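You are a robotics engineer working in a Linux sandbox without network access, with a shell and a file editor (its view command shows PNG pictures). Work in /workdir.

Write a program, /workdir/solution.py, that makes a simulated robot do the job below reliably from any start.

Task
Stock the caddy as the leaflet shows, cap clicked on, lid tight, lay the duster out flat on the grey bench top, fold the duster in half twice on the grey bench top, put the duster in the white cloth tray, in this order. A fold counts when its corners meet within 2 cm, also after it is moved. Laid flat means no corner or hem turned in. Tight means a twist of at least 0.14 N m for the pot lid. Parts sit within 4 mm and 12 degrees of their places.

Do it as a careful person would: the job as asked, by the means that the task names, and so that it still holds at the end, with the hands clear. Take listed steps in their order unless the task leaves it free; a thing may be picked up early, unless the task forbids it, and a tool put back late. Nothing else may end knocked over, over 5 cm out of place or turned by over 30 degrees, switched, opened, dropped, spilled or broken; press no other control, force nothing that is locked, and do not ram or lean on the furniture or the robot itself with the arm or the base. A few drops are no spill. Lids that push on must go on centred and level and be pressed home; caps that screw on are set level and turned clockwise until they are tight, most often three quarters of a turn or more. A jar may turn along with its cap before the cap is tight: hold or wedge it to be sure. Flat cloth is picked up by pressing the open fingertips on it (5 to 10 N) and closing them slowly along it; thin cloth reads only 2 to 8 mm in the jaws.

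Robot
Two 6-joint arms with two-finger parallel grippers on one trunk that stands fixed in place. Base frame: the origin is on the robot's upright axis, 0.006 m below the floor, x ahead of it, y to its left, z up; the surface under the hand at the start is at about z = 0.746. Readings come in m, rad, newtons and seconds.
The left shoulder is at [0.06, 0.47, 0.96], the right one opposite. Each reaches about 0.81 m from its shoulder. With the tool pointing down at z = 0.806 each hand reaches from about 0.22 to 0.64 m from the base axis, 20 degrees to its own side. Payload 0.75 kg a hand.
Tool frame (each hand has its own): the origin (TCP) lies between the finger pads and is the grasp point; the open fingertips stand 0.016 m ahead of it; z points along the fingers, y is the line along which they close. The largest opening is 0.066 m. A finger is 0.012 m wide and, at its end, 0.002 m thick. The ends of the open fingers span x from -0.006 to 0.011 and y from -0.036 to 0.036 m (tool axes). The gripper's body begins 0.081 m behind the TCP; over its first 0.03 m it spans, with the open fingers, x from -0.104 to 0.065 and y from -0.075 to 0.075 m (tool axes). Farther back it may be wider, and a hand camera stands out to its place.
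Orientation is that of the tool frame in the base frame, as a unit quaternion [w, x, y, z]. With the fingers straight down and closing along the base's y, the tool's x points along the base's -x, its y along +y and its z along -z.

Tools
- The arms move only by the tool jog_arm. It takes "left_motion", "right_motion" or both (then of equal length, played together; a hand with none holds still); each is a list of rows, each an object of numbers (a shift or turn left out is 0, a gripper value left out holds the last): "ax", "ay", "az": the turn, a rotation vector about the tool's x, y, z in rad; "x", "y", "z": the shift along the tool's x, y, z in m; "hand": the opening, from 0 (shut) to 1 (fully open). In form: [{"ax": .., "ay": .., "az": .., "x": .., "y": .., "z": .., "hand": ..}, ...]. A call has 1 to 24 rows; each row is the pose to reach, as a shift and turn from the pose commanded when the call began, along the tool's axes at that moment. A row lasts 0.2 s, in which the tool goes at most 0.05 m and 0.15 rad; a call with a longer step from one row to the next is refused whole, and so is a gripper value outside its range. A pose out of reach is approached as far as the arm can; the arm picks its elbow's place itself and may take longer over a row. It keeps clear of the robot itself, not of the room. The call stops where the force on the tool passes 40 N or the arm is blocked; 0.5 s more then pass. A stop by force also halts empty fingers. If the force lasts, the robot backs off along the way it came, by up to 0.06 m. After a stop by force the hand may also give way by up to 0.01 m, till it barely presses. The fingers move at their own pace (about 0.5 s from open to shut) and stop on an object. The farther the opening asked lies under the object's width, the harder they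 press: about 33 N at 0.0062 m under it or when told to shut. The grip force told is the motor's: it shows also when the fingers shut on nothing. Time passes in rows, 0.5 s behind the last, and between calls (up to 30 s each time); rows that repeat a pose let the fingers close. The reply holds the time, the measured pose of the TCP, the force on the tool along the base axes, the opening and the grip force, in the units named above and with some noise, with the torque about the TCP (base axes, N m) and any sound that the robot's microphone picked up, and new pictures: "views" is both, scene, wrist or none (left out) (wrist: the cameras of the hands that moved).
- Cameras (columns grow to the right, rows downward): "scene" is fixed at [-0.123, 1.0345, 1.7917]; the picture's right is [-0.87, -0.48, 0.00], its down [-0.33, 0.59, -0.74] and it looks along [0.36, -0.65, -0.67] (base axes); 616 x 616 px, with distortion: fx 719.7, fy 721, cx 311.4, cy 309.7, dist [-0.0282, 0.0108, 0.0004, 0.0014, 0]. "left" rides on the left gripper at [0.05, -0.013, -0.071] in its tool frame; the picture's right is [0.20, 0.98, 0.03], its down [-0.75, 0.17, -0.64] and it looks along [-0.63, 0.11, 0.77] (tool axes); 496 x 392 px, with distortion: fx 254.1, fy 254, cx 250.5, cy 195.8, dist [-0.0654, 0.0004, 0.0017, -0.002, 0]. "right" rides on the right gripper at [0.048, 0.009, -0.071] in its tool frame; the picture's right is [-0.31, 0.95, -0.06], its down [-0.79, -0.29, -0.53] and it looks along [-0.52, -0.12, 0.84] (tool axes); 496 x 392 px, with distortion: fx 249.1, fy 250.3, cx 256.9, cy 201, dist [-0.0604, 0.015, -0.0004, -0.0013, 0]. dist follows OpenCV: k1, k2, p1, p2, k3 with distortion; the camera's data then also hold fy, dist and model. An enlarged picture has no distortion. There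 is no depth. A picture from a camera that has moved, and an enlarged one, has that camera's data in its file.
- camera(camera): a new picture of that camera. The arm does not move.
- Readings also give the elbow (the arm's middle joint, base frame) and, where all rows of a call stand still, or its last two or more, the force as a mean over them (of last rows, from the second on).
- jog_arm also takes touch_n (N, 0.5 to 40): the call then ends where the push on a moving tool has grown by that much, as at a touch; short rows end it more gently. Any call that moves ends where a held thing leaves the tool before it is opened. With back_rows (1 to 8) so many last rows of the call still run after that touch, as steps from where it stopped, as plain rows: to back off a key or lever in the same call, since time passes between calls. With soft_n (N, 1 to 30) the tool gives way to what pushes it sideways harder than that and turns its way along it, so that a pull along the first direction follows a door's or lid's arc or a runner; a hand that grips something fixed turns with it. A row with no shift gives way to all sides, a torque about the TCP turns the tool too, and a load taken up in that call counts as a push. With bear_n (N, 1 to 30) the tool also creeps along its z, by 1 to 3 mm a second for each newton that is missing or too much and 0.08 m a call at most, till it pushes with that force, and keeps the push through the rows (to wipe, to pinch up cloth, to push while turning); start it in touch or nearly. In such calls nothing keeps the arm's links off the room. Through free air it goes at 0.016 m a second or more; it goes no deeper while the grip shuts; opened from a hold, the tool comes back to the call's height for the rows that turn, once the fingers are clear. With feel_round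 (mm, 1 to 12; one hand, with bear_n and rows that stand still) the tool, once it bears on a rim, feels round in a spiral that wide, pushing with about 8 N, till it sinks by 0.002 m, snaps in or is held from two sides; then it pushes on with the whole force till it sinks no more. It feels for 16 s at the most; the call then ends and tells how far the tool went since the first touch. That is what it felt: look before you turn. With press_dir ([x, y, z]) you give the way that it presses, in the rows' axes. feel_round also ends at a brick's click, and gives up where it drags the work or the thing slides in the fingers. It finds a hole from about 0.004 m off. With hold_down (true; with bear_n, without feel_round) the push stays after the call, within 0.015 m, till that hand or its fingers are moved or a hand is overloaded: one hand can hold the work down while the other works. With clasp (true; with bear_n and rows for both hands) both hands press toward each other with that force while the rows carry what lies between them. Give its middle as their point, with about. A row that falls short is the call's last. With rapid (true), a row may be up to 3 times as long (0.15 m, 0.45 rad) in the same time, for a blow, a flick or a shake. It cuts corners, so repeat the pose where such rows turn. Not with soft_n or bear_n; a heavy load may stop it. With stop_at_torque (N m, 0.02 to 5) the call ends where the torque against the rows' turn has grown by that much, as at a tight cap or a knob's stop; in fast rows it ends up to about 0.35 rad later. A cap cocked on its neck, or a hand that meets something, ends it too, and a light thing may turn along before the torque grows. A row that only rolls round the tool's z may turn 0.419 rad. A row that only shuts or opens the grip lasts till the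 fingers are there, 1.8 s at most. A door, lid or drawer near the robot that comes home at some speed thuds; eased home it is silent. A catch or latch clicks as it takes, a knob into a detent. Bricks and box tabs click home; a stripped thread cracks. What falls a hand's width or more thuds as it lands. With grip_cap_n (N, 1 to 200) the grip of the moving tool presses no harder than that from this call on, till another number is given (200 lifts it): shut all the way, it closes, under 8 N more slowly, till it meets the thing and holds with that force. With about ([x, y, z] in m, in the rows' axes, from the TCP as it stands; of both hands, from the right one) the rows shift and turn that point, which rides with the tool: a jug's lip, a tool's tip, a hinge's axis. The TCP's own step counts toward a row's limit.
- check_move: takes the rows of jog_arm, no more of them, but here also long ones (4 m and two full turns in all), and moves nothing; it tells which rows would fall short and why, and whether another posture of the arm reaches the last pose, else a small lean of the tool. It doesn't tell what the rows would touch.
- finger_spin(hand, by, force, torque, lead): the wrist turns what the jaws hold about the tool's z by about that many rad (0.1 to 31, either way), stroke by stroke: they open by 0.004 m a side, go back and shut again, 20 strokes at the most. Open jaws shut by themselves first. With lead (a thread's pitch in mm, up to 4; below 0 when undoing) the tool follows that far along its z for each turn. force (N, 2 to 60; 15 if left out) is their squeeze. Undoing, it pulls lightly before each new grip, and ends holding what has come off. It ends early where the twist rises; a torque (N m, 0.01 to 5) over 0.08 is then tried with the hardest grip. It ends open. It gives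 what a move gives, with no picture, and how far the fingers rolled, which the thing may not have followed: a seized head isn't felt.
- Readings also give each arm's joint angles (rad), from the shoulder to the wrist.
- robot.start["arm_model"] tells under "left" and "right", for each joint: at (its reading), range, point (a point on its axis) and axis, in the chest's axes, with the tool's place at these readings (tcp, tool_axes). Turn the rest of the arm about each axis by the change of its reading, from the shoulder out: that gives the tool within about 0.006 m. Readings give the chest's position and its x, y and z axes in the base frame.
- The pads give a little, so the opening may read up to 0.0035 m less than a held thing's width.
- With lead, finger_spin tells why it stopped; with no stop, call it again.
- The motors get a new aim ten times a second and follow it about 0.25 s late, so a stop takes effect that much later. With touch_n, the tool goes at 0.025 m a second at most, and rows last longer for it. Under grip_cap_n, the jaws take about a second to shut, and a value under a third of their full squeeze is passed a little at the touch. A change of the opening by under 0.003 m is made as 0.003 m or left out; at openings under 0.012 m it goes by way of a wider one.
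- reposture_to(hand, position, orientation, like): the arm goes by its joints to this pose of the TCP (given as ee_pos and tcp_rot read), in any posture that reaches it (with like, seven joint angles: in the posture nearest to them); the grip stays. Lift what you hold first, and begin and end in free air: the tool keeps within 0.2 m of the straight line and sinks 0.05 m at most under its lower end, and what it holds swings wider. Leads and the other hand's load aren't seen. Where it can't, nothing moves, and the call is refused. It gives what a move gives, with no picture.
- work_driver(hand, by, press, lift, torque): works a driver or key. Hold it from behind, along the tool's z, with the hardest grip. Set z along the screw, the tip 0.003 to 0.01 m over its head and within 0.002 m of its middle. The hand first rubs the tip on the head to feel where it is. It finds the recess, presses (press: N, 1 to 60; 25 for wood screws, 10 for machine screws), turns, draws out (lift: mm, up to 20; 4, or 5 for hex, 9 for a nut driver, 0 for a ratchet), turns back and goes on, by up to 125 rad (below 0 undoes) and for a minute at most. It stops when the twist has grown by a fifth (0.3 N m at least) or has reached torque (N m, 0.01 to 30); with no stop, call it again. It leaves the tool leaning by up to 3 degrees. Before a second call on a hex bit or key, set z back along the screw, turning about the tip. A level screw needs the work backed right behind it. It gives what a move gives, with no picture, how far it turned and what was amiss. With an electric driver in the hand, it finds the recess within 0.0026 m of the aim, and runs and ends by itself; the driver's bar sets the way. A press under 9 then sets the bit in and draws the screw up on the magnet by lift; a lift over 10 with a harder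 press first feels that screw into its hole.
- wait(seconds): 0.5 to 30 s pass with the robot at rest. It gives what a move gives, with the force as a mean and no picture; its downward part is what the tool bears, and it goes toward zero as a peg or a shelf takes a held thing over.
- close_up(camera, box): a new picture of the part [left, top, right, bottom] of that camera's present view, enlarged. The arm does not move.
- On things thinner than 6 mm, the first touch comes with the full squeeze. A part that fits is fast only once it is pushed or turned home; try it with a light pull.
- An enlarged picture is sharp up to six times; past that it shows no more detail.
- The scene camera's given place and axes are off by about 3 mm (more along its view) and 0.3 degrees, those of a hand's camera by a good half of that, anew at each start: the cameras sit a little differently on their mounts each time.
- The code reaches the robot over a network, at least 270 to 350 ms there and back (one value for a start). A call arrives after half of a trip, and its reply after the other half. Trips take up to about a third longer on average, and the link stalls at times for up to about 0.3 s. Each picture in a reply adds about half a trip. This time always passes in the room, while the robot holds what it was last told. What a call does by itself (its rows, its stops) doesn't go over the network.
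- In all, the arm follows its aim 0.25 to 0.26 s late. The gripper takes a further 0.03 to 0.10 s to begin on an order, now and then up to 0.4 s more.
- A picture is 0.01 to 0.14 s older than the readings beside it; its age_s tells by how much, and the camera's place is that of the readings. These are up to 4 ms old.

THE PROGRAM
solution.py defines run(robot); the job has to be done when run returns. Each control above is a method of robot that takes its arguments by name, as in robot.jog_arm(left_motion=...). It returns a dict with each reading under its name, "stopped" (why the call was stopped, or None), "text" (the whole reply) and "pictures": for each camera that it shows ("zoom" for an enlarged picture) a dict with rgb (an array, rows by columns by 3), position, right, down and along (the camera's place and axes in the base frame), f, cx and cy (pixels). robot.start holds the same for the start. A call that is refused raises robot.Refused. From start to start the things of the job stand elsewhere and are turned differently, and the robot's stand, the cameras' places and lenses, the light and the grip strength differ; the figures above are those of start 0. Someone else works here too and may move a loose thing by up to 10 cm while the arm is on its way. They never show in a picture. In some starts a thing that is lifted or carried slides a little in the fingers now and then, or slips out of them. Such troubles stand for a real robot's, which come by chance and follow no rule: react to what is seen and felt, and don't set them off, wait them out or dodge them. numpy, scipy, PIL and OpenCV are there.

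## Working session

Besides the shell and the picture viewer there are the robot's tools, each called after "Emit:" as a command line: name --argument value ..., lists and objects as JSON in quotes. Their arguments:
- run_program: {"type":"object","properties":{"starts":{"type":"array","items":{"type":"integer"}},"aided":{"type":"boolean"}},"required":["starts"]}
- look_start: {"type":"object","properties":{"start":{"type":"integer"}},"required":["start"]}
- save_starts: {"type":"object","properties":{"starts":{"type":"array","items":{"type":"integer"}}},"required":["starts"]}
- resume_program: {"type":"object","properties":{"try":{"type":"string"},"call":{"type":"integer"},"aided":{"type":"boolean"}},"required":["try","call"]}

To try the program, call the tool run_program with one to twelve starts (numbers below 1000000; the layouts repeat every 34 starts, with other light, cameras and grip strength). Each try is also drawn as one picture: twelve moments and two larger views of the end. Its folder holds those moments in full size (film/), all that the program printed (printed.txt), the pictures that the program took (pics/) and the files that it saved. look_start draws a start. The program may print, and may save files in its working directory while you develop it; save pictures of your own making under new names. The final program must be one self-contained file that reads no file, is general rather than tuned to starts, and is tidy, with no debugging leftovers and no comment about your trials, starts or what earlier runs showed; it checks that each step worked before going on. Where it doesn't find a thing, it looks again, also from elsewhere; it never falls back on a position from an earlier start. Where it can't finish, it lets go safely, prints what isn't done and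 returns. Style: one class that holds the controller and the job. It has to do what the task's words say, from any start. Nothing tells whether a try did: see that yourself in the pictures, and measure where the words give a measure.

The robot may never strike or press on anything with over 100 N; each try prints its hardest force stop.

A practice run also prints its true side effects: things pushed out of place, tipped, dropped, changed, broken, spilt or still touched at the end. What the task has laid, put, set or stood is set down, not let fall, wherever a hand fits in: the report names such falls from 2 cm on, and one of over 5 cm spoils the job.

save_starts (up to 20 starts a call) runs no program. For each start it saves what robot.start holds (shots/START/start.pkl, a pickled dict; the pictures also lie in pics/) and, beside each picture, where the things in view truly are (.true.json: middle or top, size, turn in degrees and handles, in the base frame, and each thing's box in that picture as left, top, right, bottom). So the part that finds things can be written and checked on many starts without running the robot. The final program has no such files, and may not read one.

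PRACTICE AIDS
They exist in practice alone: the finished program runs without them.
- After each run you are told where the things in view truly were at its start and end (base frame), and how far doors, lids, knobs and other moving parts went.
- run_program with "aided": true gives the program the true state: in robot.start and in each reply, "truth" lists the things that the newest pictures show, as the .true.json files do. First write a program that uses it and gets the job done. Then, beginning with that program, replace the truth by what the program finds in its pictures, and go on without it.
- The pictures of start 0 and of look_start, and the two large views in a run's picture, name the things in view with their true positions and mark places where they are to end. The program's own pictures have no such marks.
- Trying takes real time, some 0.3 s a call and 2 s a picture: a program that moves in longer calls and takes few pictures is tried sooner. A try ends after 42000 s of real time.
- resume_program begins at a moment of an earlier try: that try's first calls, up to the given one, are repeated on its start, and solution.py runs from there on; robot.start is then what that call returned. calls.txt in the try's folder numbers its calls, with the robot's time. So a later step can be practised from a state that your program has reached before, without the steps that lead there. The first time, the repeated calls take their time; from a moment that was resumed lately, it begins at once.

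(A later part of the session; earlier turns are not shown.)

View /workdir/tmp/o.png

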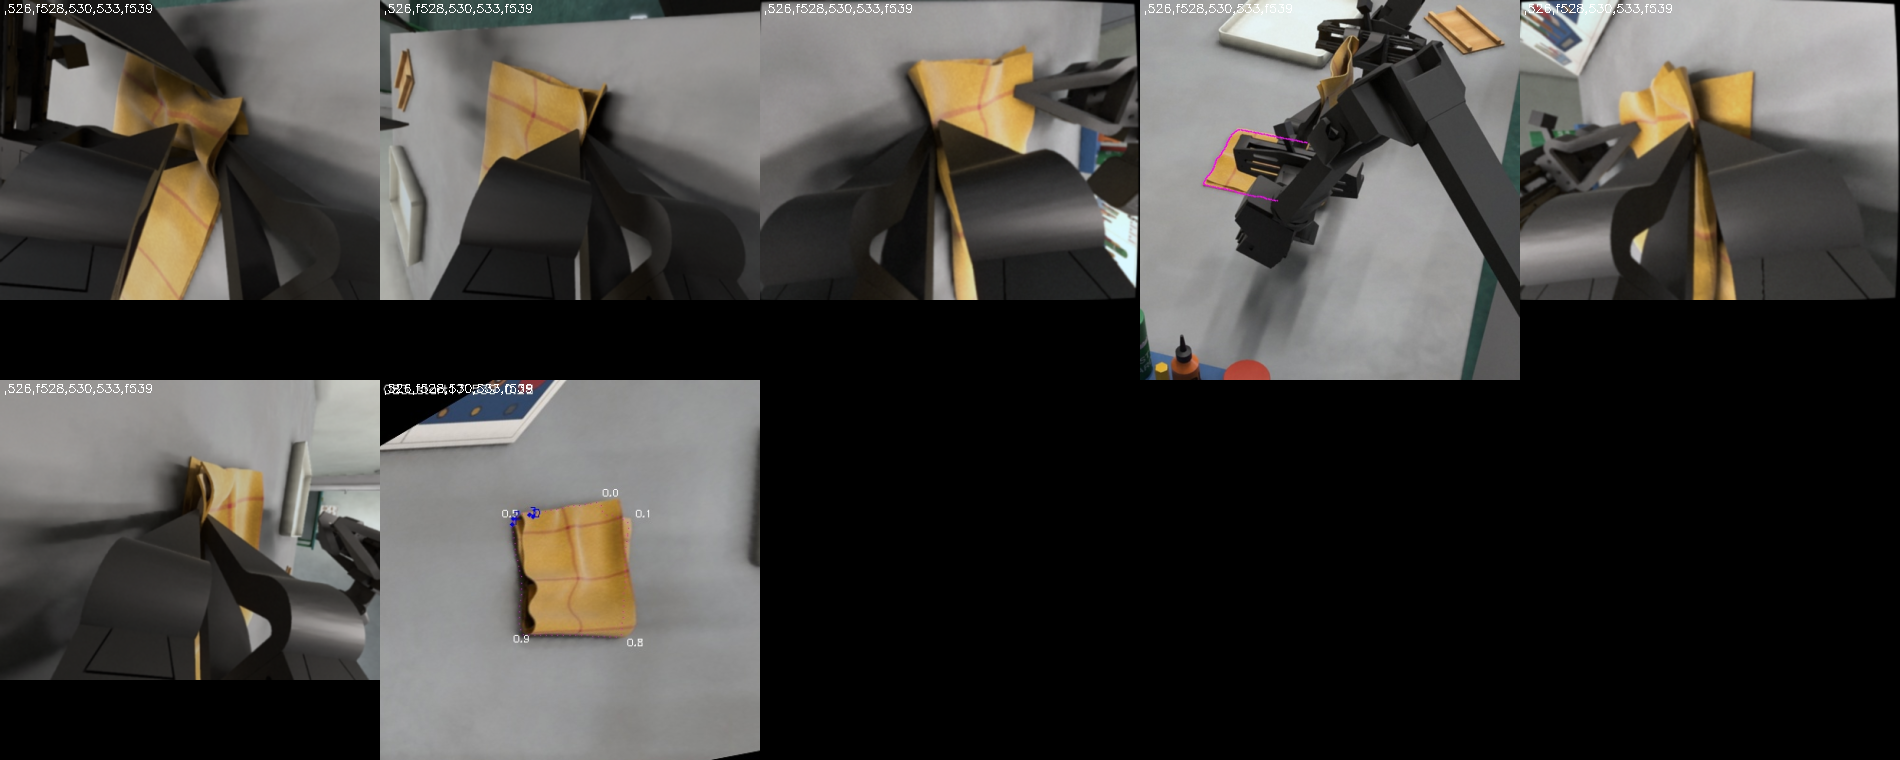

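```bash
cd /workdir && wc -l src/* dev/*.py && cat src/70_cloth.py
```

```text
   287 src/10_head.py
   443 src/20_vision.py
   186 src/30_control.py
    86 src/35_plan.py
   234 src/40_look.py
   187 src/50_find.py
   488 src/60_stock.py
   597 src/70_cloth.py
    78 src/90_job.py
    51 dev/base.py
    10 dev/ed.py
    96 dev/harness.py
  2683 dev/lib.py
     4 dev/show.py
    16 dev/util.py
    22 dev/vis0.py
  5468 total

    # ------------------------------------------------------------ room for the duster

    def towing(self, name, shift):
        """How to tow the caddy by the can or the pot's lid: (tool pose, opening) or None."""
        hand, here, skip = self.stocker, self.place["caddy"], (name, SEATS[name][0])
        holds = [self.best_hold(hand, (name, grip_of(TOW_AT[name], lean)), skip) for lean in LEANS]
        self.move_caddy(shifted(here, shift))
        options = [(ease + later - 0.5 * np.arccos(-tool[2, 2]), tool, width) for ease, tool, width in filter(None, holds)
                   for later in [self.ease(hand, shifted(tool, shift), width, skip)] if later is not None
                   and np.abs(self.posture(hand, tool) - self.posture(hand, shifted(tool, shift))).max() < 1.3]
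        self.move_caddy(here)
        return max(options, key=lambda option: option[0])[1:] if options else None

    def tow_caddy(self, name, shift, tool, width):
        hand, before = self.stocker, self.seat(name)[:3, 3]
        self.travel(hand, self.posture(hand, shifted(tool, 0.085 * UP)), width)
        self.track_caddy(self.look(hand, self.caddy_corners()))
        tool = shifted(tool, self.seat(name)[:3, 3] - before)
        self.approach(hand, tool, (0.01, 0.0))
        self.close_on(hand, name, self.seat(name))
        self.held[hand] = None
        self.lost["caddy"] = self.place["caddy"][:3, 3]
        self.slide(hand, shifted(tool, shift), 0.01, touching=True)
        self.note('towed', name, shift, (self.tool(hand) - shifted(tool, shift))[:3, 3] * 1000, self.force(hand))  #D
        self.move_caddy(shifted(self.place["caddy"], shift))
        self.slide(hand, self.tool(hand), touching=True)
        self.set_jaws(hand, width)
        self.slide(hand, shifted(self.tool(hand), 0.09 * UP))
        self.refind_caddy()
        del self.lost["caddy"]
        self.note('   now', self.place["caddy"][:3, 3], [(n, self.true(n)['centre'][2], self.true(n)['tilt'], self.true(n)['yaw']) for n in ('can', 'oil', 'cap', 'lid', 'pot', 'caddy') if self.true(n)])  #D

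    def clear_site(self):
        """Choose where the duster is to lie flat, and draw the caddy aside if it is in the way."""
        ring = np.vstack([even_ring(box_corners(part * DUSTER_SIZE)[:4], 0.0447) for part in (1.0, 0.4)])
        sites = np.array([pose(about_z(yaw), spot) for yaw in np.arange(-3, 4) * 0.1
                          for spot in level_grid(np.array([0.44, -0.02, self.level]), 0.15, 0.015).reshape(-1, 3)])
        rims = ring @ sites[:, :3, :3].transpose(0, 2, 1) + sites[:, None, :3, 3]

        def room(name, frame, enough):
            gaps = distance_to(name, frame, rims.reshape(-1, 3) + 0.003 * UP).reshape(len(sites), -1)
            return -np.maximum(enough - gaps.min(1), 0) ** 2

        reach = np.max([length(flat(sites[:, :3, 3] + sites[:, :3, :3] @ [0.11, -0.145 * SENSE[hand], 0] - SHOULDER[hand]))
                        for hand in HANDS], 0)
        merit = (sum(room(name, self.place[name], 0.07) for name in ("tray", "rest", "leaflet") if name in self.place)
                 - np.maximum(0.06 - self.bench_margin(rims).min(1), 0) ** 2 - 0.5 * np.maximum(reach - 0.58, 0) ** 2)
        caddy, options = self.place["caddy"], []
        for name, far, way in [("can", 0.0, 0.0), *itertools.product(TOW_AT, np.arange(0.04, 0.33, 0.04), np.arange(-3, 4) * 0.15)]:
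            hole = np.r_[HOLES[SEATS[name][0]][:2], 0]
            shift = far * np.sign(hole[0]) * heading(bearing(caddy[:, 0]) + way)
            ends = [shifted(caddy, shift) @ hinge(about_z(swerve), hole) for swerve in (0.0, way - hole[1] / hole[0])]
            edge = np.vstack([even_ring(self.caddy_corners(end)[:4], 0.02) for end in ends])
            if not far or (self.bench_margin(edge).min() > 0.02 and all(
                    distance_to(name, self.place[name], edge).min() > 0.025 for name in ("leaflet", "tray", "rest") if name in self.place)):
                total = merit + 0.6 * room("caddy", shifted(caddy, shift), 0.12)
                options.append((total.max() - 0.0006 * (far > 0) - 0.003 * far - 0.0008 * abs(way), name, shift, sites[total.argmax()]))
        for score, name, shift, self.site in sorted(options, key=lambda option: -option[0]):
            self.note('site', score * 1e3, shift, self.site[:3, 3], bearing(self.site[:, 0]))  #D
            if not shift.any():
                break
            towing = self.towing(name, shift)
            if towing:
                return self.tow_caddy(name, shift, *towing)

    # ------------------------------------------------------------ handling cloth

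    def cloth_share(self, view, spots):
        """How much like the duster some places on the bench look."""
        pixels = project(view, spots)
        share = sample(tint(view, "cloth"), pixels)
        for name in ("rest", "oil", "rod", "brush"):
            if name in self.place:
                hull = cv2.convexHull(project(view, self.extent(name, margin=0.004)).clip(-9999, 9999).astype(np.int32))
                share *= sample(cv2.fillConvexPoly(np.ones(view["size"][::-1], np.float32), hull, 0), pixels)
        return share * ~self.on_leaflet(view, spots.reshape(-1, 3)).reshape(share.shape)

    def see_duster(self):
        """The duster's rim on the bench: what both the scene camera and the right hand's camera see covered."""
        for half in (0.27, 0.27, 0.45, 0.3):
            centre = flat(self.place["duster"][:3, 3]) + self.level * UP
            grid, aside = level_grid(centre + 0.002 * UP, half, 0.0015), centre - 0.09 * EY
            self.park(level_grid(centre, 0.22, 0.04).reshape(-1, 3),
                      self.outlook("right", aside, 0.4, np.pi / 2 - bearing(aside - SHOULDER["right"])))
            view, second = self.look("scene", centre + half * heading(np.arange(12) * np.pi / 6)), self.look("right")
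            bare = cv2.erode(ramp(second["hsv"][..., 2], 0.55, 0.7), np.ones((5, 5))) * (1 - tint(second, "cloth"))
            share = np.minimum(self.cloth_share(view, grid), 1 - sample(bare, project(second, grid)))
            rim = rim_of(share, grid - 0.002 * UP)
            if rim is None:
                continue
            self.place["duster"] = pose(self.place["duster"][:3, :3], (rim.min(0) + rim.max(0)) / 2)
            if in_picture(view, project(view, rim), 5).all() and np.abs(rim - centre).max() < half - 0.005:
                self.cloth_note(view, rim)  #D
                return rim
        raise RuntimeError("the duster was not found")

    def tips(self, hand):
        """The pose of the fingertips."""
        return self.tool(hand) @ pose(np.eye(3), TIPS)

    def sweep(self, stops, step=0.02, widths=None, touching=True):
        """Move the fingertips of one or both hands, in step, through some poses."""
        stops = [{hand: self.tips(hand) for hand in stops[0]}, *stops]
        moves = np.array([[six_of(inverse(a[hand]) @ b[hand]) for hand in a] for a, b in zip(stops, stops[1:])])
        rows = np.r_[0, np.cumsum(np.maximum(length(moves[..., :3]) / 0.12, length(moves[..., 3:]) / step).max(1) + 1e-6)]
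        paths = {hand: [] for hand in stops[0]}
        for part, hand in itertools.product(np.interp(self.eased(rows[-1]) * rows[-1], rows, range(len(rows))), paths):
            index = min(int(part), len(moves) - 1)
            frame = between(stops[index][hand], stops[index + 1][hand], part - index)
            paths[hand].append(self.posture(hand, self.within_reach(hand, frame[:3, :3], frame[:3, 3])))
        self.follow(paths, widths, touching)

    def stance(self, hand, spot, across, moves=(), wall=None):
        """The best pose of fingertips that stand level round a spot, close along a way and can make some moves.

        A wall is a frame whose x-z plane the hand must not cross.  Gives (merit, pose) or None.
        """
        options = []
        for flip, lean in itertools.product((-1, 1), np.arange(-6, 7) * 0.14):
            tips = pose(pointing_down(bearing(across) + flip * np.pi / 2, lean), spot)
            tools = [move @ tips @ pose(np.eye(3), -TIPS) for move in (np.eye(4), *moves)]
            if wall is not None and max((SENSE[hand] * carry(inverse(wall) @ tool, hand_points(0.02))[:, 1]).max()
                                        for tool in tools) > -0.006:
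                continue
            eases = [self.ease(hand, tool, 0.05, ()) for tool in tools]
            if None not in eases and np.ptp([self.posture(hand, tool) for tool in tools], axis=0).max() < 2.6:
                options.append((np.mean(eases) - 0.6 * abs(lean) - 0.3 * SENSE[hand] * tips[1, 0], tips))
        return max(options, key=lambda option: option[0], default=None)

    def press(self, rows, widths, force):
        """Take the fingertips through rows of stances and openings while they bear on the bench."""
        aims = {}
        for hand in rows[0]:
            path = [self.posture(hand, stances[hand] @ pose(np.eye(3), -TIPS)) for stances in rows]
            aims[hand] = self.lead(hand, path) + [self.strain(hand, q, force * ramp(i, -1, 1)) for i, q in enumerate(path)]
        self.play(aims, dict.fromkeys(aims, widths))

    def stroke(self, stances, widths, force, outward=None):
        """Move the fingertips along the cloth: both alike, or the outward one while the other stays."""
        self.press([self.raised(stances, 0.0, outward, width / 2) for width in widths], widths, force)

    def holds_cloth(self, hand):
        return 0.0008 < self.width(hand) < 0.02

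    def check_hold(self, hands):
        if not all(map(self.holds_cloth, hands)):
            raise RuntimeError("the duster slipped out of the fingers")

    @staticmethod
    def raised(stances, height, moves=None, part=1.0):
        return {hand: shifted(tips, height * UP + part * (moves or {}).get(hand, 0.0)) for hand, tips in stances.items()}

    def hover_over(self, stances, width, beside=False):
        """Go to some poses of the fingertips; a hand that goes alone sends the other away, unless it is to work beside it."""
        goals = {hand: self.posture(hand, self.within_reach(hand, tips[:3, :3], tips[:3, 3])) for hand, tips in stances.items()}
        if len(goals) == 1 and not beside:
            return self.travel(*goals.popitem(), width)
        self.follow({hand: self.route(hand, q) for hand, q in goals.items()}, dict.fromkeys(goals, width))

    def take_aim(self, stances, rim):
        """Come over some stances and correct them by how each hand's own camera sees the duster's rim."""
        self.hover_over(self.raised(stances, 0.03, {hand: tips[:3, 2] for hand, tips in stances.items()}, -0.1), OPENING)
        edges, aimed = [(rim[::2] + 0.002 * UP, unit(np.roll(rim, -3, 0) - np.roll(rim, 3, 0))[::2], "cloth")], {}
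        for hand, tips in stances.items():
            view = self.look(hand)
            frame = fit_pose([view], lambda eye: edges, np.eye(4), [0, 0, 0, 0.004, 0.004, 0], (0.016, 0.012, 0.008))[0]
            grid = level_grid(tips[:3, 3], 0.012, 0.003)
            self.note('aim', hand, frame[:2, 3] * 1000, sample(tint(view, "cloth"), project(view, grid)).mean()); self.draw(view, lambda eye: edges, frame, 'aim')  #D
            if sample(tint(view, "cloth"), project(view, grid)).mean() < 0.3:
                raise RuntimeError("the duster is not where it was")
            aimed[hand] = frame @ tips
        return aimed

    def touch_down(self, stances, width, height=0.016):
        self.sweep([self.raised(stances, height)], 0.025, dict.fromkeys(stances, width), False)
        self.sweep([self.raised(stances, 0.002)], 0.008)

    def gather(self, stances, width, force, outward=None):
        """Shut the fingertips along the cloth: from both sides, or from outward to a finger that stays."""
        widths = np.r_[width, np.linspace(width, 0, 8)]
        self.stroke(stances, widths, force, outward)
        if max(map(self.width, stances)) > 0.012:
            self.press([stances] * 2, 0.0, force)
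        self.press([self.raised(stances, 0.004)] * 2, 0.0, 0.0)
        for hand in stances: self.note('pinch', hand, width, force, self.width(hand), self.force(hand), (self.tips(hand) - stances[hand])[:3, 3] * 1000, stances[hand][:2, 3] * 1000, 'lean', np.arccos(-stances[hand][2, 2]))  #D

    def pinch(self, stances, width, force, outward):
        """Take hold of flat cloth; a hand that stays empty tries again, wider and harder."""
        empty = stances
        for more in (0.0, 2.0, 4.0):
            self.touch_down(self.raised(empty, 0.0, outward, width / 2), width)
            self.gather(empty, width, force + more, outward)
            empty = {hand: tips for hand, tips in empty.items() if not self.holds_cloth(hand)}
            if not empty:
                break
            self.stroke(empty, np.linspace(0, width, 5), 2.0, outward)
            width = min(width + 0.006, OPENING)
        self.check_hold(stances)

    def rub(self, stances, frame, goal, width, force):
        """Draw and turn the fingertips, and the cloth under them, along the bench as a frame goes to a goal."""
        step = six_of(inverse(frame) @ goal)
        parts = np.r_[0, 0, self.eased(max(length(step[3:]) / 0.014, length(step[:3]) / 0.09))]
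        self.touch_down(stances, width)
        self.press([{hand: between(frame, goal, part) @ inverse(frame) @ tips for hand, tips in stances.items()}
                    for part in parts], width, force)
        self.sweep([self.raised({hand: self.tips(hand) for hand in stances}, 0.07)], touching=False)

    # ------------------------------------------------------------ spreading

    def site_corner(self, hand, side, inset=0.0):
        """A corner of the site: side is -1 for the near edge and 1 for the far one."""
        return carry(self.site, (DUSTER_SIZE / 2 - inset) * [side, -SENSE[hand], 0])

    def pull_out(self, rim):
        """Draw that end of a heap's near hem which is farther from its place toward it."""
        options = []
        for owner, hand, way in itertools.product(HANDS, HANDS, np.arange(6) * np.pi / 6):
            goal = self.site_corner(owner, -1, 0.035)
            index = (rim @ self.site[:3, :3] @ [-1.0, -0.6 * SENSE[owner], 0]).argmax()
            spot = rim[index] + 0.014 * unit(rim[index - 15] + rim[(index + 15) % len(rim)] - 2 * rim[index])
            stance = self.stance(hand, spot, heading(way), [pose(np.eye(3), part * (goal - spot)) for part in (0.5, 1.0)])
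            if stance:
                options.append((stance[0] + 10 * length(goal - spot) - 0.5 * abs(heading(way) @ unit(spot - rim[index])),
                                hand, stance[1], goal - spot))
< truncated lines 245-383 >
...."""
        holds, half = {}, DUSTER_SIZE[1] / 2
        rise = 0.002 + height + 0.004 * angle + 0.125 * np.sin(angle) + 0.033 * np.sin(angle) ** 4
        for hand, corner in corners.items():
            inward, upward = SENSE[hand] * EY, SENSE[hand] * UP
            along = unit(inward - 0.25 * EX)
            rotation = (about_y(min(angle, 0.9 * np.pi)) @ turn(0.77 * np.cos(angle) * np.cross(UP, inward))
                        @ np.column_stack([np.cross(upward, along), upward, along]))
            holds[hand] = corner @ pose(rotation, (half - (half - 0.023) * np.cos(angle)) * EX
                                        + (SIDE_DEPTH[hand] - out) * inward + rise * UP)
        return holds

    def arch_stance(self, corner):
        """How the right hand stands over a strip's end, beside its left corner and leaning away from it."""
        wall = corner @ pose(np.eye(3), -0.007 * EY)
        return self.stance("right", carry(corner, [0.028, -0.027, 0]), corner[:3, 0], wall=wall)

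    def folding_place(self):
        """Where on the site the once folded duster leaves both hands most room to turn its end over."""
        size, options = np.array([DUSTER_SIZE[1], DUSTER_SIZE[0] / 2, 0]), []
        for x, y, yaw in itertools.product(np.arange(0.42, 0.52, 0.015), np.arange(-4, 5) * 0.025, np.arange(-2, 3) * 0.15):
            frame = pose(about_z(yaw), [x, y, self.level])
            corners = {hand: frame @ pose(np.eye(3), size * [-0.5, -0.5 * SENSE[hand], 0]) for hand in HANDS}
            postures = [(hand, self.posture(hand, tips @ pose(np.eye(3), -TIPS))) for angle in np.linspace(0, np.pi, 7)
                        for hand, tips in self.side_holds(corners, angle, *np.cos(angle) ** 8 * np.array([0.035, 0.005])).items()]
            rim = carry(frame, even_ring(box_corners(size)[:4], 0.034))
            room = min(self.bench_margin(rim).min(), *(distance_to(name, place, rim).min() for name, place in self.place.items()
                                                       if name != "duster"))
            spare = min(joint_room(q) for _, q in postures)
            if room > 0.006 and spare > -0.05:
                gap = min(self.clearance(hand, q, 0.03, ("duster", "bench")) for hand, q in postures)
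                options.append((20 * min(gap, 0.03) + 5 * min(room, 0.025) + 2 * min(spare, 0.1)
                                - length(frame[:3, 3] - self.site[:3, 3]) - 0.2 * abs(yaw), gap, frame, corners["left"]))
        for _, gap, frame, corner in sorted(options, key=lambda option: -option[0]):
            if gap > 0.004 and self.arch_stance(corner):
                self.note('folding place', gap, frame[:2, 3], bearing(frame[:, 0]))  #D
                return frame
        raise RuntimeError("there is no room for the second fold")

    def swivel(self, rim, frame, goal):
        """Slide and turn the folded duster on the bench with both hands, so that a frame on it comes to a goal."""
        moves, stances = [between(frame, goal, part) @ inverse(frame) for part in (0.5, 1.0)], {}
        for hand in HANDS:
            spot = carry(frame, -0.11 * SENSE[hand] * np.sign(frame[1, 0] + goal[1, 0]) * EX)
            options = [self.stance(hand, spot, heading(way), moves) for way in np.arange(4) * np.pi / 4]
            if not any(options):
                raise RuntimeError("the duster is out of reach")
            stances[hand] = max(filter(None, options), key=lambda option: option[0])[1]
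        self.take_aim(stances, rim)
        self.place["duster"] = goal
        self.rub(stances, frame, goal, 0.03, 3.0)

    def take_sides(self, corners):
        """Take a strip's end from both sides: the open side through an arch that the other hand pushes up."""
        def opened(hand, out, ahead, height=0.0):
            tips = self.side_holds({hand: corners[hand]}, 0.0, out, height)[hand]
            return {hand: shifted(tips, ahead * corners[hand][:3, 0] + widths[0] / 2 * upper[hand])}

        holds, widths = self.side_holds(corners, 0.0), np.r_[np.linspace(0.027, 0, 6), 0]
        upper = {hand: SENSE[hand] * tips[:3, 1] for hand, tips in holds.items()}
        stance = self.arch_stance(corners["left"])
        if not stance:
            raise RuntimeError("the duster's corners are out of reach")
        along, left = corners["left"][:3, :2].T
        arch = {"right": pose(turn(-0.04 * left) @ stance[1][:3, :3], stance[1][:3, 3] + 0.002 * UP)}
        self.hover_over(self.raised(arch, 0.05), OPENING, True)
        self.touch_down(self.raised(arch, 0.002), OPENING)
        self.stroke(arch, np.r_[OPENING, OPENING, np.linspace(OPENING, 0.037, 5), 0.037], 3.0)
        ahead = (self.tips("right") - holds["left"])[:3, 3] @ along
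        self.sweep([opened("left", 0.038, ahead, 0.008)], 0.015, {"left": widths[0]}, False)
        self.sweep([opened("left", 0.03, ahead), opened("left", 0.004, ahead)], 0.006)
        self.peek('left', ahead)  #D
        self.stroke(arch, np.linspace(0.037, OPENING, 4), 1.0)
        self.sweep([self.raised(arch, height, {"right": left}, -far) for height, far in ((0.03, 0.025), (0.06, 0.12))], touching=False)
        self.sweep([opened("left", 0.0, 0.0)], 0.006)
        self.stroke({"left": holds["left"]}, widths, 0.0, upper)
        self.peek('left')  #D
        self.check_hold(["left"])
        self.hover_over(opened("right", 0.04, 0.05, 0.02), widths[0], True)
        for deeper in (0.0, 0.006, 0.012):
            self.sweep([opened("right", 0.03, 0.025, 0.005), opened("right", 0.02, 0.05), opened("right", -deeper, 0.0)],
                       0.008, {"right": widths[0]})
            self.stroke(self.side_holds({"right": corners["right"]}, 0.0, -deeper), widths, 0.0, upper)
            self.peek('right', deeper)  #D
            if self.holds_cloth("right"):
                break
        self.check_hold(HANDS)

    def fold_across(self, rim):
        """Turn the once folded duster to lie end on, its open side to the left, and then its near end over onto the far one."""
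        frame, goal = self.frame_of(rim, self.place["duster"][:3, 0]), self.folding_place()
        if np.abs(six_of(inverse(goal) @ frame) / [1, 1, 0.12, 0.02, 0.02, 1]).max() > 1:
            return self.swivel(rim, frame, goal)
        self.mark('turned')  #D
        box, local = rim_box(rim), carry(inverse(frame), rim)
        corners = {hand: pose(frame[:3, :3], box[(box @ frame[:3, :3] @ [1, SENSE[hand], 0]).argmin()]) for hand in HANDS}
        holds, angles = self.side_holds(corners, 0.0), np.linspace(0, np.pi, 13)
        corners = {hand: tips @ inverse(holds[hand]) @ corners[hand] for hand, tips in self.take_aim(holds, rim).items()}
        self.take_sides(corners)
        self.sweep([self.side_holds(corners, angle) for angle in angles[1:7]], 0.014)
        move = self.track(frame, local, local[:, 0] > 0.07) @ pose(np.eye(3), [0.003, 0.002, 0]) @ inverse(frame)
        corners = {hand: move @ corner for hand, corner in corners.items()}
        self.place["duster"], self.folds = move @ frame @ pose(about_z(np.pi), DUSTER_SIZE[1] / 4 * EX), 2
        self.sweep([self.side_holds(corners, angle) for angle in angles[7:]], 0.014)
        for hand in HANDS[::-1]:
            self.peek(hand)  #D
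            stops = [self.side_holds({hand: corners[hand]}, np.pi, *stop) for stop in ((0.0, 0.0), (0.035, 0.01), (0.07, 0.07))]
            self.stroke(stops[0], np.array([0.0, 0.014, 0.02, 0.02]), 0.0, {hand: -SENSE[hand] * stops[0][hand][:3, 1]})
            self.sweep(stops[1:], 0.012, touching=False)

    def fold_duster(self):
        """Lay the duster out flat and fold it twice; each look at it tells what is to be done next."""
        for _ in range(14):
            rim = self.see_duster()
            self.mark('seen')  #D
            if self.folds == 2 and self.lies_square(rim, 2):
                return
            if self.folds and self.lies_square(rim, 1):
                self.fold_across(rim)
            elif self.lies_square(rim, 0):
                self.fold_lengthwise(rim)
            else:
                if self.folds: raise KeyError('bad fold')  #D
                self.spread(rim)
        raise RuntimeError("the duster is not folded")

    # ------------------------------------------------------------ putting away

    def find_tray(self):
        """Take the tray's place and turn from above."""
        if "tray" not in self.place:
            self.locate("tray")
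        guess = self.place["tray"]
        hand, outline = self.nearer_hand(guess[:3, 3]), outline_of("tray")
        views = [self.look("scene", self.extent("tray", margin=0.1))]
        if self.hover(hand, guess[:3, 3], 0.42):
            views.append(self.look(hand))
        centres = level_grid(guess[:3, 3], 0.11, 0.008).reshape(-1, 3)
        guesses = [frame @ pose(about_z(yaw), 0) for view in views for yaw in (0, np.pi / 2)
                   for _, frame in likely_poses(view, outline, centres, np.arange(0, np.pi, 0.08), 0.006)[:1]]
        score, frame = max((polish(views, outline, guess, [0, 0, 0.05, 0.008, 0.008, 0], 0 * UP) for guess in guesses),
                           key=lambda entry: entry[0])
        self.note('tray', score, self.miss('tray', frame), np.degrees(bearing(frame[:, 0])))  #D
        for view in views: self.draw(view, outline, frame, 'tray')  #D
        self.place["tray"] = frame

    def shove(self, rim, hand, goal):
        """Slide and turn the folded duster with one hand, as far toward a pose as the arm allows."""
        frame = self.frame_of(rim, self.place["duster"][:3, 0])
        step = six_of(inverse(frame) @ goal)
        for part in (1.0, 0.6, 0.3, 0.0):
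            goal = frame @ nudge(step * [0, 0, part, 1, 1, 0])
            moves = [between(frame, goal, part) @ inverse(frame) for part in (0.5, 1.0)]
            options = [self.stance(hand, frame[:3, 3], heading(way), moves) for way in np.arange(8) * np.pi / 8]
            if any(options):
                stances = {hand: max(filter(None, options), key=lambda option: option[0])[1]}
                self.take_aim(stances, rim)
                self.place["duster"] = goal
                return self.rub(stances, frame, goal, 0.06, 3.0)
        raise RuntimeError("the duster is out of reach")

    def towpath(self, nose, via):
        """The poses of the folded duster's nose as it is towed by way of a place into the middle of the tray."""
        middle = self.place["tray"][:3, 3]
        way = unit(middle - via)
        for _ in range(3):
            stops = np.array([nose[:3, 3], carry(nose, 0.04 * EX), via, middle + 0.07 * way])
            gone = np.r_[0, np.cumsum(length(np.diff(stops, axis=0)))]
            spots = np.transpose([np.interp(np.linspace(0, gone[-1], 40), gone, column) for column in stops.T])
            poses = [nose]
            for spot in spots[1:]:
                way = unit(spot - carry(poses[-1], -0.09 * EX))
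                poses.append(pose(about_z(bearing(way)), spot))
        return poses

    def tow_duster(self, rim, hand):
        """Take the folded duster by its last crease and draw it over the rim into the tray."""
        tray, frame = self.place["tray"], self.frame_of(rim, self.place["duster"][:3, 0])
        nose = frame @ pose(np.eye(3), (DUSTER_SIZE[1] / 4 - 0.036) * EX)
        vias = tray[:3, 3] + np.vstack([far * heading(np.arange(48) * np.pi / 24) for far in (0.06, 0.1, 0.15, 0.2)])
        paths = [self.towpath(nose, via) for via in vias
                 if length(flat(via - SHOULDER[hand])) < 0.72 and unit(tray[:3, 3] - via) @ unit(via - nose[:3, 3]) > -0.2]
        heights = 0.008 + 0.04 * ramp(np.arange(40), -1, 4) * ramp(np.arange(40), 39, 34)
        for path in sorted(paths, key=lambda path: abs(path[-1][:3, 0] @ tray[:3, 1]) + 30 * length(path[20][:3, 3] - path[19][:3, 3])):
            moves = [shifted(stop, height * UP) @ inverse(nose) for stop, height in zip(path, heights)]
            stance = self.stance(hand, nose[:3, 3], nose[:3, 0], [shifted(move, 0.005 * UP) for move in moves[3::4]])
            if stance:
                break
        else:
            raise RuntimeError("the tray is out of reach")
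        self.note('tow', path[-1][:3, 0] @ tray[:3, 1], [p[:2, 3] for p in path[::13]], 'lean', np.arccos(-stance[1][2, 2]))  #D
        tips = shifted(self.take_aim({hand: stance[1]}, rim)[hand], 0.005 * UP)
        self.pinch({hand: pose(turn(0.1 * nose[:3, 1]) @ tips[:3, :3], tips[:3, 3])}, 0.056, 3.0, {hand: 0.5 * nose[:3, 0]})
        self.snap('gripped', frame[:3, 3], (0.3, 0.2, 0.04))  #D
        self.place["duster"] = pose(path[-1][:3, :3], tray[:3, 3])
        self.sweep([{hand: move @ tips} for move in moves], 0.016)
        self.play({hand: [self.aim[hand]] * 3}, {hand: 0.04})
        self.sweep([self.raised({hand: self.tips(hand)}, 0.08)], touching=False)

    def see_in_tray(self, hand):
        """The duster's rim as a hand's camera sees it from above, if its middle is in the tray."""
        middle = self.place["tray"][:3, 3] + TRAY_FLOOR * UP
        if not self.hover(hand, middle, 0.36):
            raise RuntimeError("the tray is out of reach")
        view, grid = self.look(hand), level_grid(middle + 0.008 * UP, 0.24, 0.0015)
        self.place["tray"] = polish([view], outline_of("tray"), self.place["tray"], [0, 0, 0.03, 0.004, 0.004, 0], 0 * UP)[1]
        rim = rim_of(self.cloth_share(view, grid), grid - 0.008 * UP)
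        if rim is not None: self.cloth_note(view, rim)  #D
        return rim if rim is not None and length(rim.mean(0) - middle) < 0.08 else None

    def put_away(self):
        """Turn the folded duster's last crease toward the tray, tow it in and slide it clear of the walls."""
        self.find_tray()
        hand, tray = self.nearer_hand(self.place["tray"][:3, 3]), self.place["tray"]
        start = carry(self.site, [-0.01, -0.06 * SENSE[hand], 0])
        entry = min(carry(tray, [0.12 * EX, -0.12 * EX]), key=lambda end: length(end - start))
        start = pose(about_z(bearing(entry - start)), start)
        for _ in range(8):
            rim = self.see_in_tray(hand) if length(self.place["duster"][:3, 3] - tray[:3, 3]) < 0.1 else None
            if rim is not None:
                tray = self.place["tray"]
                self.note('in tray', outside_box(*carry(inverse(tray), rim).T[:2], TRAY_SIZE).max())  #D
                if outside_box(*carry(inverse(tray), rim).T[:2], TRAY_SIZE).max() < -0.006:
                    return
                self.shove(rim, hand, tray @ pose(about_z(np.pi * (tray[:3, 0] @ self.place["duster"][:3, 0] < 0)), 0))
                continue
            rim = self.see_duster()
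            miss = six_of(inverse(start) @ self.frame_of(rim, self.place["duster"][:3, 0]))
            if abs(miss[2]) < 0.3 and length(miss[3:]) < 0.04:
                self.tow_duster(rim, hand)
            else:
                self.shove(rim, hand, start)
        raise RuntimeError("the duster is not in the tray")
```

```bash
cd /workdir && sed -n 228,390p src/70_cloth.py
```

```text
            raise RuntimeError("the duster is out of reach")
        _, hand, tips, move = max(options, key=lambda option: option[0])
        self.note('PULL', hand, tips[:2, 3], move[:2])  #D
        self.take_aim({hand: tips}, rim)
        self.place["duster"] = shifted(self.place["duster"], move / 2)
        self.rub({hand: tips}, tips, shifted(tips, move), 0.012, 3.0)

    @staticmethod
    def corner_hold(hand, tips, outward, way, hanging, twist=0.0):
        """The orientation of a hand that has pinched a corner along its diagonal, as the duster lies (0) or hangs (1).

        The hem leads along a way.  A twist above zero tightens the hem, one below zero the duster's side.
        """
        aside = -SENSE[hand] * np.sign(way[0]) * np.cross(UP, way)
        diagonal = unit((1 - twist) * way + (1 + twist) * aside)
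        return (turn((hanging * np.pi / 2 + max(twist, 0.0)) * np.cross(way, UP))
                @ turn(hanging * np.pi / 2 * np.cross(UP, diagonal)) @ swing(outward, diagonal) @ tips[:3, :3])

    def hem_grips(self, rim):
        """The best two corners to hang the duster by: stances, the ways to the tips and the site's side; or None."""
        corners, options = rim_corners(rim), []
        for first, second in itertools.permutations(corners, 2):
            along = second[0] - first[0]
            inward = unit(np.cross(UP, along))
            beyond = -((rim - first[0]) @ inward).min()
            askew = abs(unit(along) @ self.site[:3, 0])
            if length(along) > 0.24 + 0.07 * askew ** 2 and beyond < 0.06:
                options.append((first[3] + second[3] + 2 * np.exp(-((length(along) - 0.35) / 0.06) ** 2)
                                - 25 * beyond - 1.5 * askew ** 2 + inward @ self.site[:3, 0], first, second, inward))
        for score, first, second, inward in sorted(options, key=lambda option: -option[0])[:3]:
            side, stances, outward = -np.sign(inward @ self.site[:3, 0]), {}, {}
            ends = [(first[0], first[2], first[1], first[3]), second]
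            for hand, (tip, hem, flank, square) in zip(HANDS[::-int(side)], ends):
                if square < 0.4:
                    hem, flank = unit(first[0] + second[0] - 2 * tip), inward
                spots = tip + 0.02 * hem + 0.016 * flank + np.outer(np.arange(0, 0.02, 0.002), hem + flank)
                spot, outward[hand] = spots[np.minimum(ring_depth(rim, spots), 0.012).argmax()], -unit(hem + flank)
                goal = self.site_corner(hand, side, 0.03)
                stances[hand] = self.stance(hand, spot, outward[hand], [
                    shifted(hinge(self.corner_hold(hand, np.eye(4), outward[hand], side * self.site[:3, 0], hanging), spot),
                            goal - spot + hanging * 0.2 * (UP - side * self.site[:3, 0])) for hanging in (0, 1)])
            self.note('hem', score, side, first[0][:2], first[3], second[0][:2], second[3], [bool(s) for s in stances.values()])  #D
            if all(stances.values()):
                return {hand: stance[1] for hand, stance in stances.items()}, outward, side
        return None

    def span(self):
        return length(self.tips("left")[:3, 3] - self.tips("right")[:3, 3])

    def hem_poses(self, site, span, back, height, hanging, twist=0.0):
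        """The poses of fingertips that hold a hem so far back from its place on a site, and so high."""
        poses, (stances, outward, side) = {}, self.hem
        for hand in HANDS:
            spot = carry(site, [side * (DUSTER_SIZE[0] / 2 - HEM_INSET - back), -SENSE[hand] * span / 2, height])
            for part in np.linspace(hanging, 0, 8):
                poses[hand] = pose(self.corner_hold(hand, stances[hand], outward[hand], side * site[:3, 0], part, twist), spot)
                q = self.posture(hand, self.within_reach(hand, poses[hand][:3, :3], spot))
                if self.clearance(hand, q, 0.0, ("duster", "bench")) > 0.012:
                    break
            if part < hanging: self.note('   less hanging', hand, back, height, hanging, part)  #D
        return poses

    def hang(self, rim, stances, outward, side):
        """Lift the duster by two corners and stretch the hem between them; gives the span of the hands."""
        self.hem, ways = (stances, outward, side), {hand: 1.5 * way for hand, way in outward.items()}
        self.pinch(self.raised(self.take_aim(stances, rim), 0.0, ways, -0.018), 0.036, 4.5, ways)
        self.snap('pinched', self.place["duster"][:3, 3], (0.2, 0.36, 0.02))  #D
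        span, reached = max(self.span() - 0.02, 0.2), 0.0
        self.place["duster"] = self.site
        self.sweep([self.raised(stances, 0.08, outward, -0.04), self.hem_poses(self.site, span, 0.16, 0.3, 1, -0.15)], 0.025)
        while span < 0.4 and self.span() > reached + 0.009:
            self.check_hold(HANDS)
            span, reached = span + 0.018, self.span()
            self.sweep([self.hem_poses(self.site, span, 0.16, 0.3, 1, -0.15)])
        self.note('   span', self.span(), self.force('left'), self.force('right'))  #D
        self.snap('hanging', self.site[:3, 3], (0.2, 0.4, 0.32))  #D
        self.check_hold(HANDS)
        return self.span()

    def lay_hem(self, site, span, stops):
        """Bring the held hem by way of some stops to its place on a site, and stroke its corners out."""
        stops = [*stops, (0.025, 0.055, 0.6, 0.18), (0.004, 0.025, 0.35, 0.15), (0.0, 0.004, 0)]
        self.sweep([self.hem_poses(site, span, *stop) for stop in stops], 0.016)
        self.snap('down', site[:3, 3], (0.3, span + 0.1, 0.02))  #D
        ends, side = self.hem_poses(site, span, 0.0, 0.0, 0), self.hem[2]
        ways = {hand: unit(side * site[:3, 0] - SENSE[hand] * site[:3, 1]) for hand in HANDS}
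        self.stroke(ends, np.r_[0, np.linspace(0, 0.042, 7), 0.042], 3.0, ways)
        self.sweep([self.raised(ends, 0.07, ways, 0.021)], touching=False)

    def spread(self, rim):
        """Hang the duster by a hem and draw it over the site; if no hem shows, pull the heap wider."""
        self.folds, grips = 0, self.hem_grips(rim)
        if not grips:
            return self.pull_out(rim)
        self.lay_hem(self.site, self.hang(rim, *grips), [
            (0.31, 0.28, 1, -0.15), (0.25, 0.225, 1, -0.15), (0.17, 0.16, 1), (0.09, 0.08, 0.85, 0.18)])

    # ------------------------------------------------------------ folding

    @staticmethod
    def lies_square(rim, folds):
        """Whether a rim is that of the duster with so many folds, with no corner or side dented."""
        box, (least, most, dent) = rim_box(rim), FOLDED[folds]
        sides = length(np.roll(box, -1, 0) - box).reshape(2, 2)
        return ((least < sides) & (sides < most)).all() and length(even_ring(box)[:, None] - rim).min(1).max() < dent

    @staticmethod
    def frame_of(rim, way):
        """The middle of an oblong rim, with x along the sides that are nearest to a way."""
        box = rim_box(rim)
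        sides = np.roll(box, -1, 0) - box
        along = max(unit(sides - np.roll(sides, 2, 0)), key=lambda side: side @ way)
        return pose(about_z(bearing(along)), box.mean(0))

    def track(self, frame, rim, lying):
        """Where a frame has got to with the lying part of a rim that is given in it."""
        edges = [(rim[lying] + 0.002 * UP, unit(np.roll(rim, -2, 0) - np.roll(rim, 2, 0))[lying], "cloth")]
        view = self.look("scene", carry(frame, 1.3 * rim))
        found, shares, _ = fit_pose([view], lambda eye: edges, frame, [0, 0, 0.05, 0.02, 0.015, 0], (0.04, 0.025, 0.012, 0.006))
        self.draw(view, lambda eye: edges, found, 'cloth'); self.note('cloth track', shares, six_of(inverse(frame) @ found)[2:5] * 1000, self.own())  #D
        return found

    def fold_lengthwise(self, rim):
        """Hang the duster by a long hem, lay the other half down the other way up, and the held half back over it."""
        grips = self.hem_grips(rim)
        if not grips:
            raise RuntimeError("the duster's corners are out of reach")
        span, side = self.hang(rim, *grips), grips[2]
        self.sweep([self.hem_poses(self.site, span, *stop) for stop in [
            (0.0, 0.28, 1, -0.15), (0.06, 0.225, 1, -0.15), (0.14, 0.16, 1, -0.1), (0.22, 0.09, 1, -0.1)]], 0.016)
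        rim = even_ring(box_corners(DUSTER_SIZE)[:4])
        site = self.track(self.site @ pose(np.eye(3), -0.07 * side * EX), rim, side * rim[:, 0] > 0.04)
        self.lay_hem(site @ pose(np.eye(3), 0.004 * side * EX), span, [(0.16, 0.11, 1), (0.1, 0.1, 1), (0.06, 0.08, 0.85, 0.18)])
        self.place["duster"], self.folds = site @ pose(about_z(-side * np.pi / 2), side * DUSTER_SIZE[0] / 4 * EX), 1

    @staticmethod
    def side_holds(corners, angle, out=0.0, height=0.0):
        """The poses of fingertips that hold a strip from the side, near its corners, as its end turns over by an angle."""
        holds, half = {}, DUSTER_SIZE[1] / 2
        rise = 0.002 + height + 0.004 * angle + 0.125 * np.sin(angle) + 0.033 * np.sin(angle) ** 4
        for hand, corner in corners.items():
            inward, upward = SENSE[hand] * EY, SENSE[hand] * UP
            along = unit(inward - 0.25 * EX)
            rotation = (about_y(min(angle, 0.9 * np.pi)) @ turn(0.77 * np.cos(angle) * np.cross(UP, inward))
                        @ np.column_stack([np.cross(upward, along), upward, along]))
            holds[hand] = corner @ pose(rotation, (half - (half - 0.023) * np.cos(angle)) * EX
                                        + (SIDE_DEPTH[hand] - out) * inward + rise * UP)
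        return holds

    def arch_stance(self, corner):
        """How the right hand stands over a strip's end, beside its left corner and leaning away from it."""
        wall = corner @ pose(np.eye(3), -0.007 * EY)
        return self.stance("right", carry(corner, [0.028, -0.027, 0]), corner[:3, 0], wall=wall)

    def folding_place(self):
        """Where on the site the once folded duster leaves both hands most room to turn its end over."""
        size, options = np.array([DUSTER_SIZE[1], DUSTER_SIZE[0] / 2, 0]), []
        for x, y, yaw in itertools.product(np.arange(0.42, 0.52, 0.015), np.arange(-4, 5) * 0.025, np.arange(-2, 3) * 0.15):
            frame = pose(about_z(yaw), [x, y, self.level])
            corners = {hand: frame @ pose(np.eye(3), size * [-0.5, -0.5 * SENSE[hand], 0]) for hand in HANDS}
            postures = [(hand, self.posture(hand, tips @ pose(np.eye(3), -TIPS))) for angle in np.linspace(0, np.pi, 7)
                        for hand, tips in self.side_holds(corners, angle, *np.cos(angle) ** 8 * np.array([0.035, 0.005])).items()]
            rim = carry(frame, even_ring(box_corners(size)[:4], 0.034))
```

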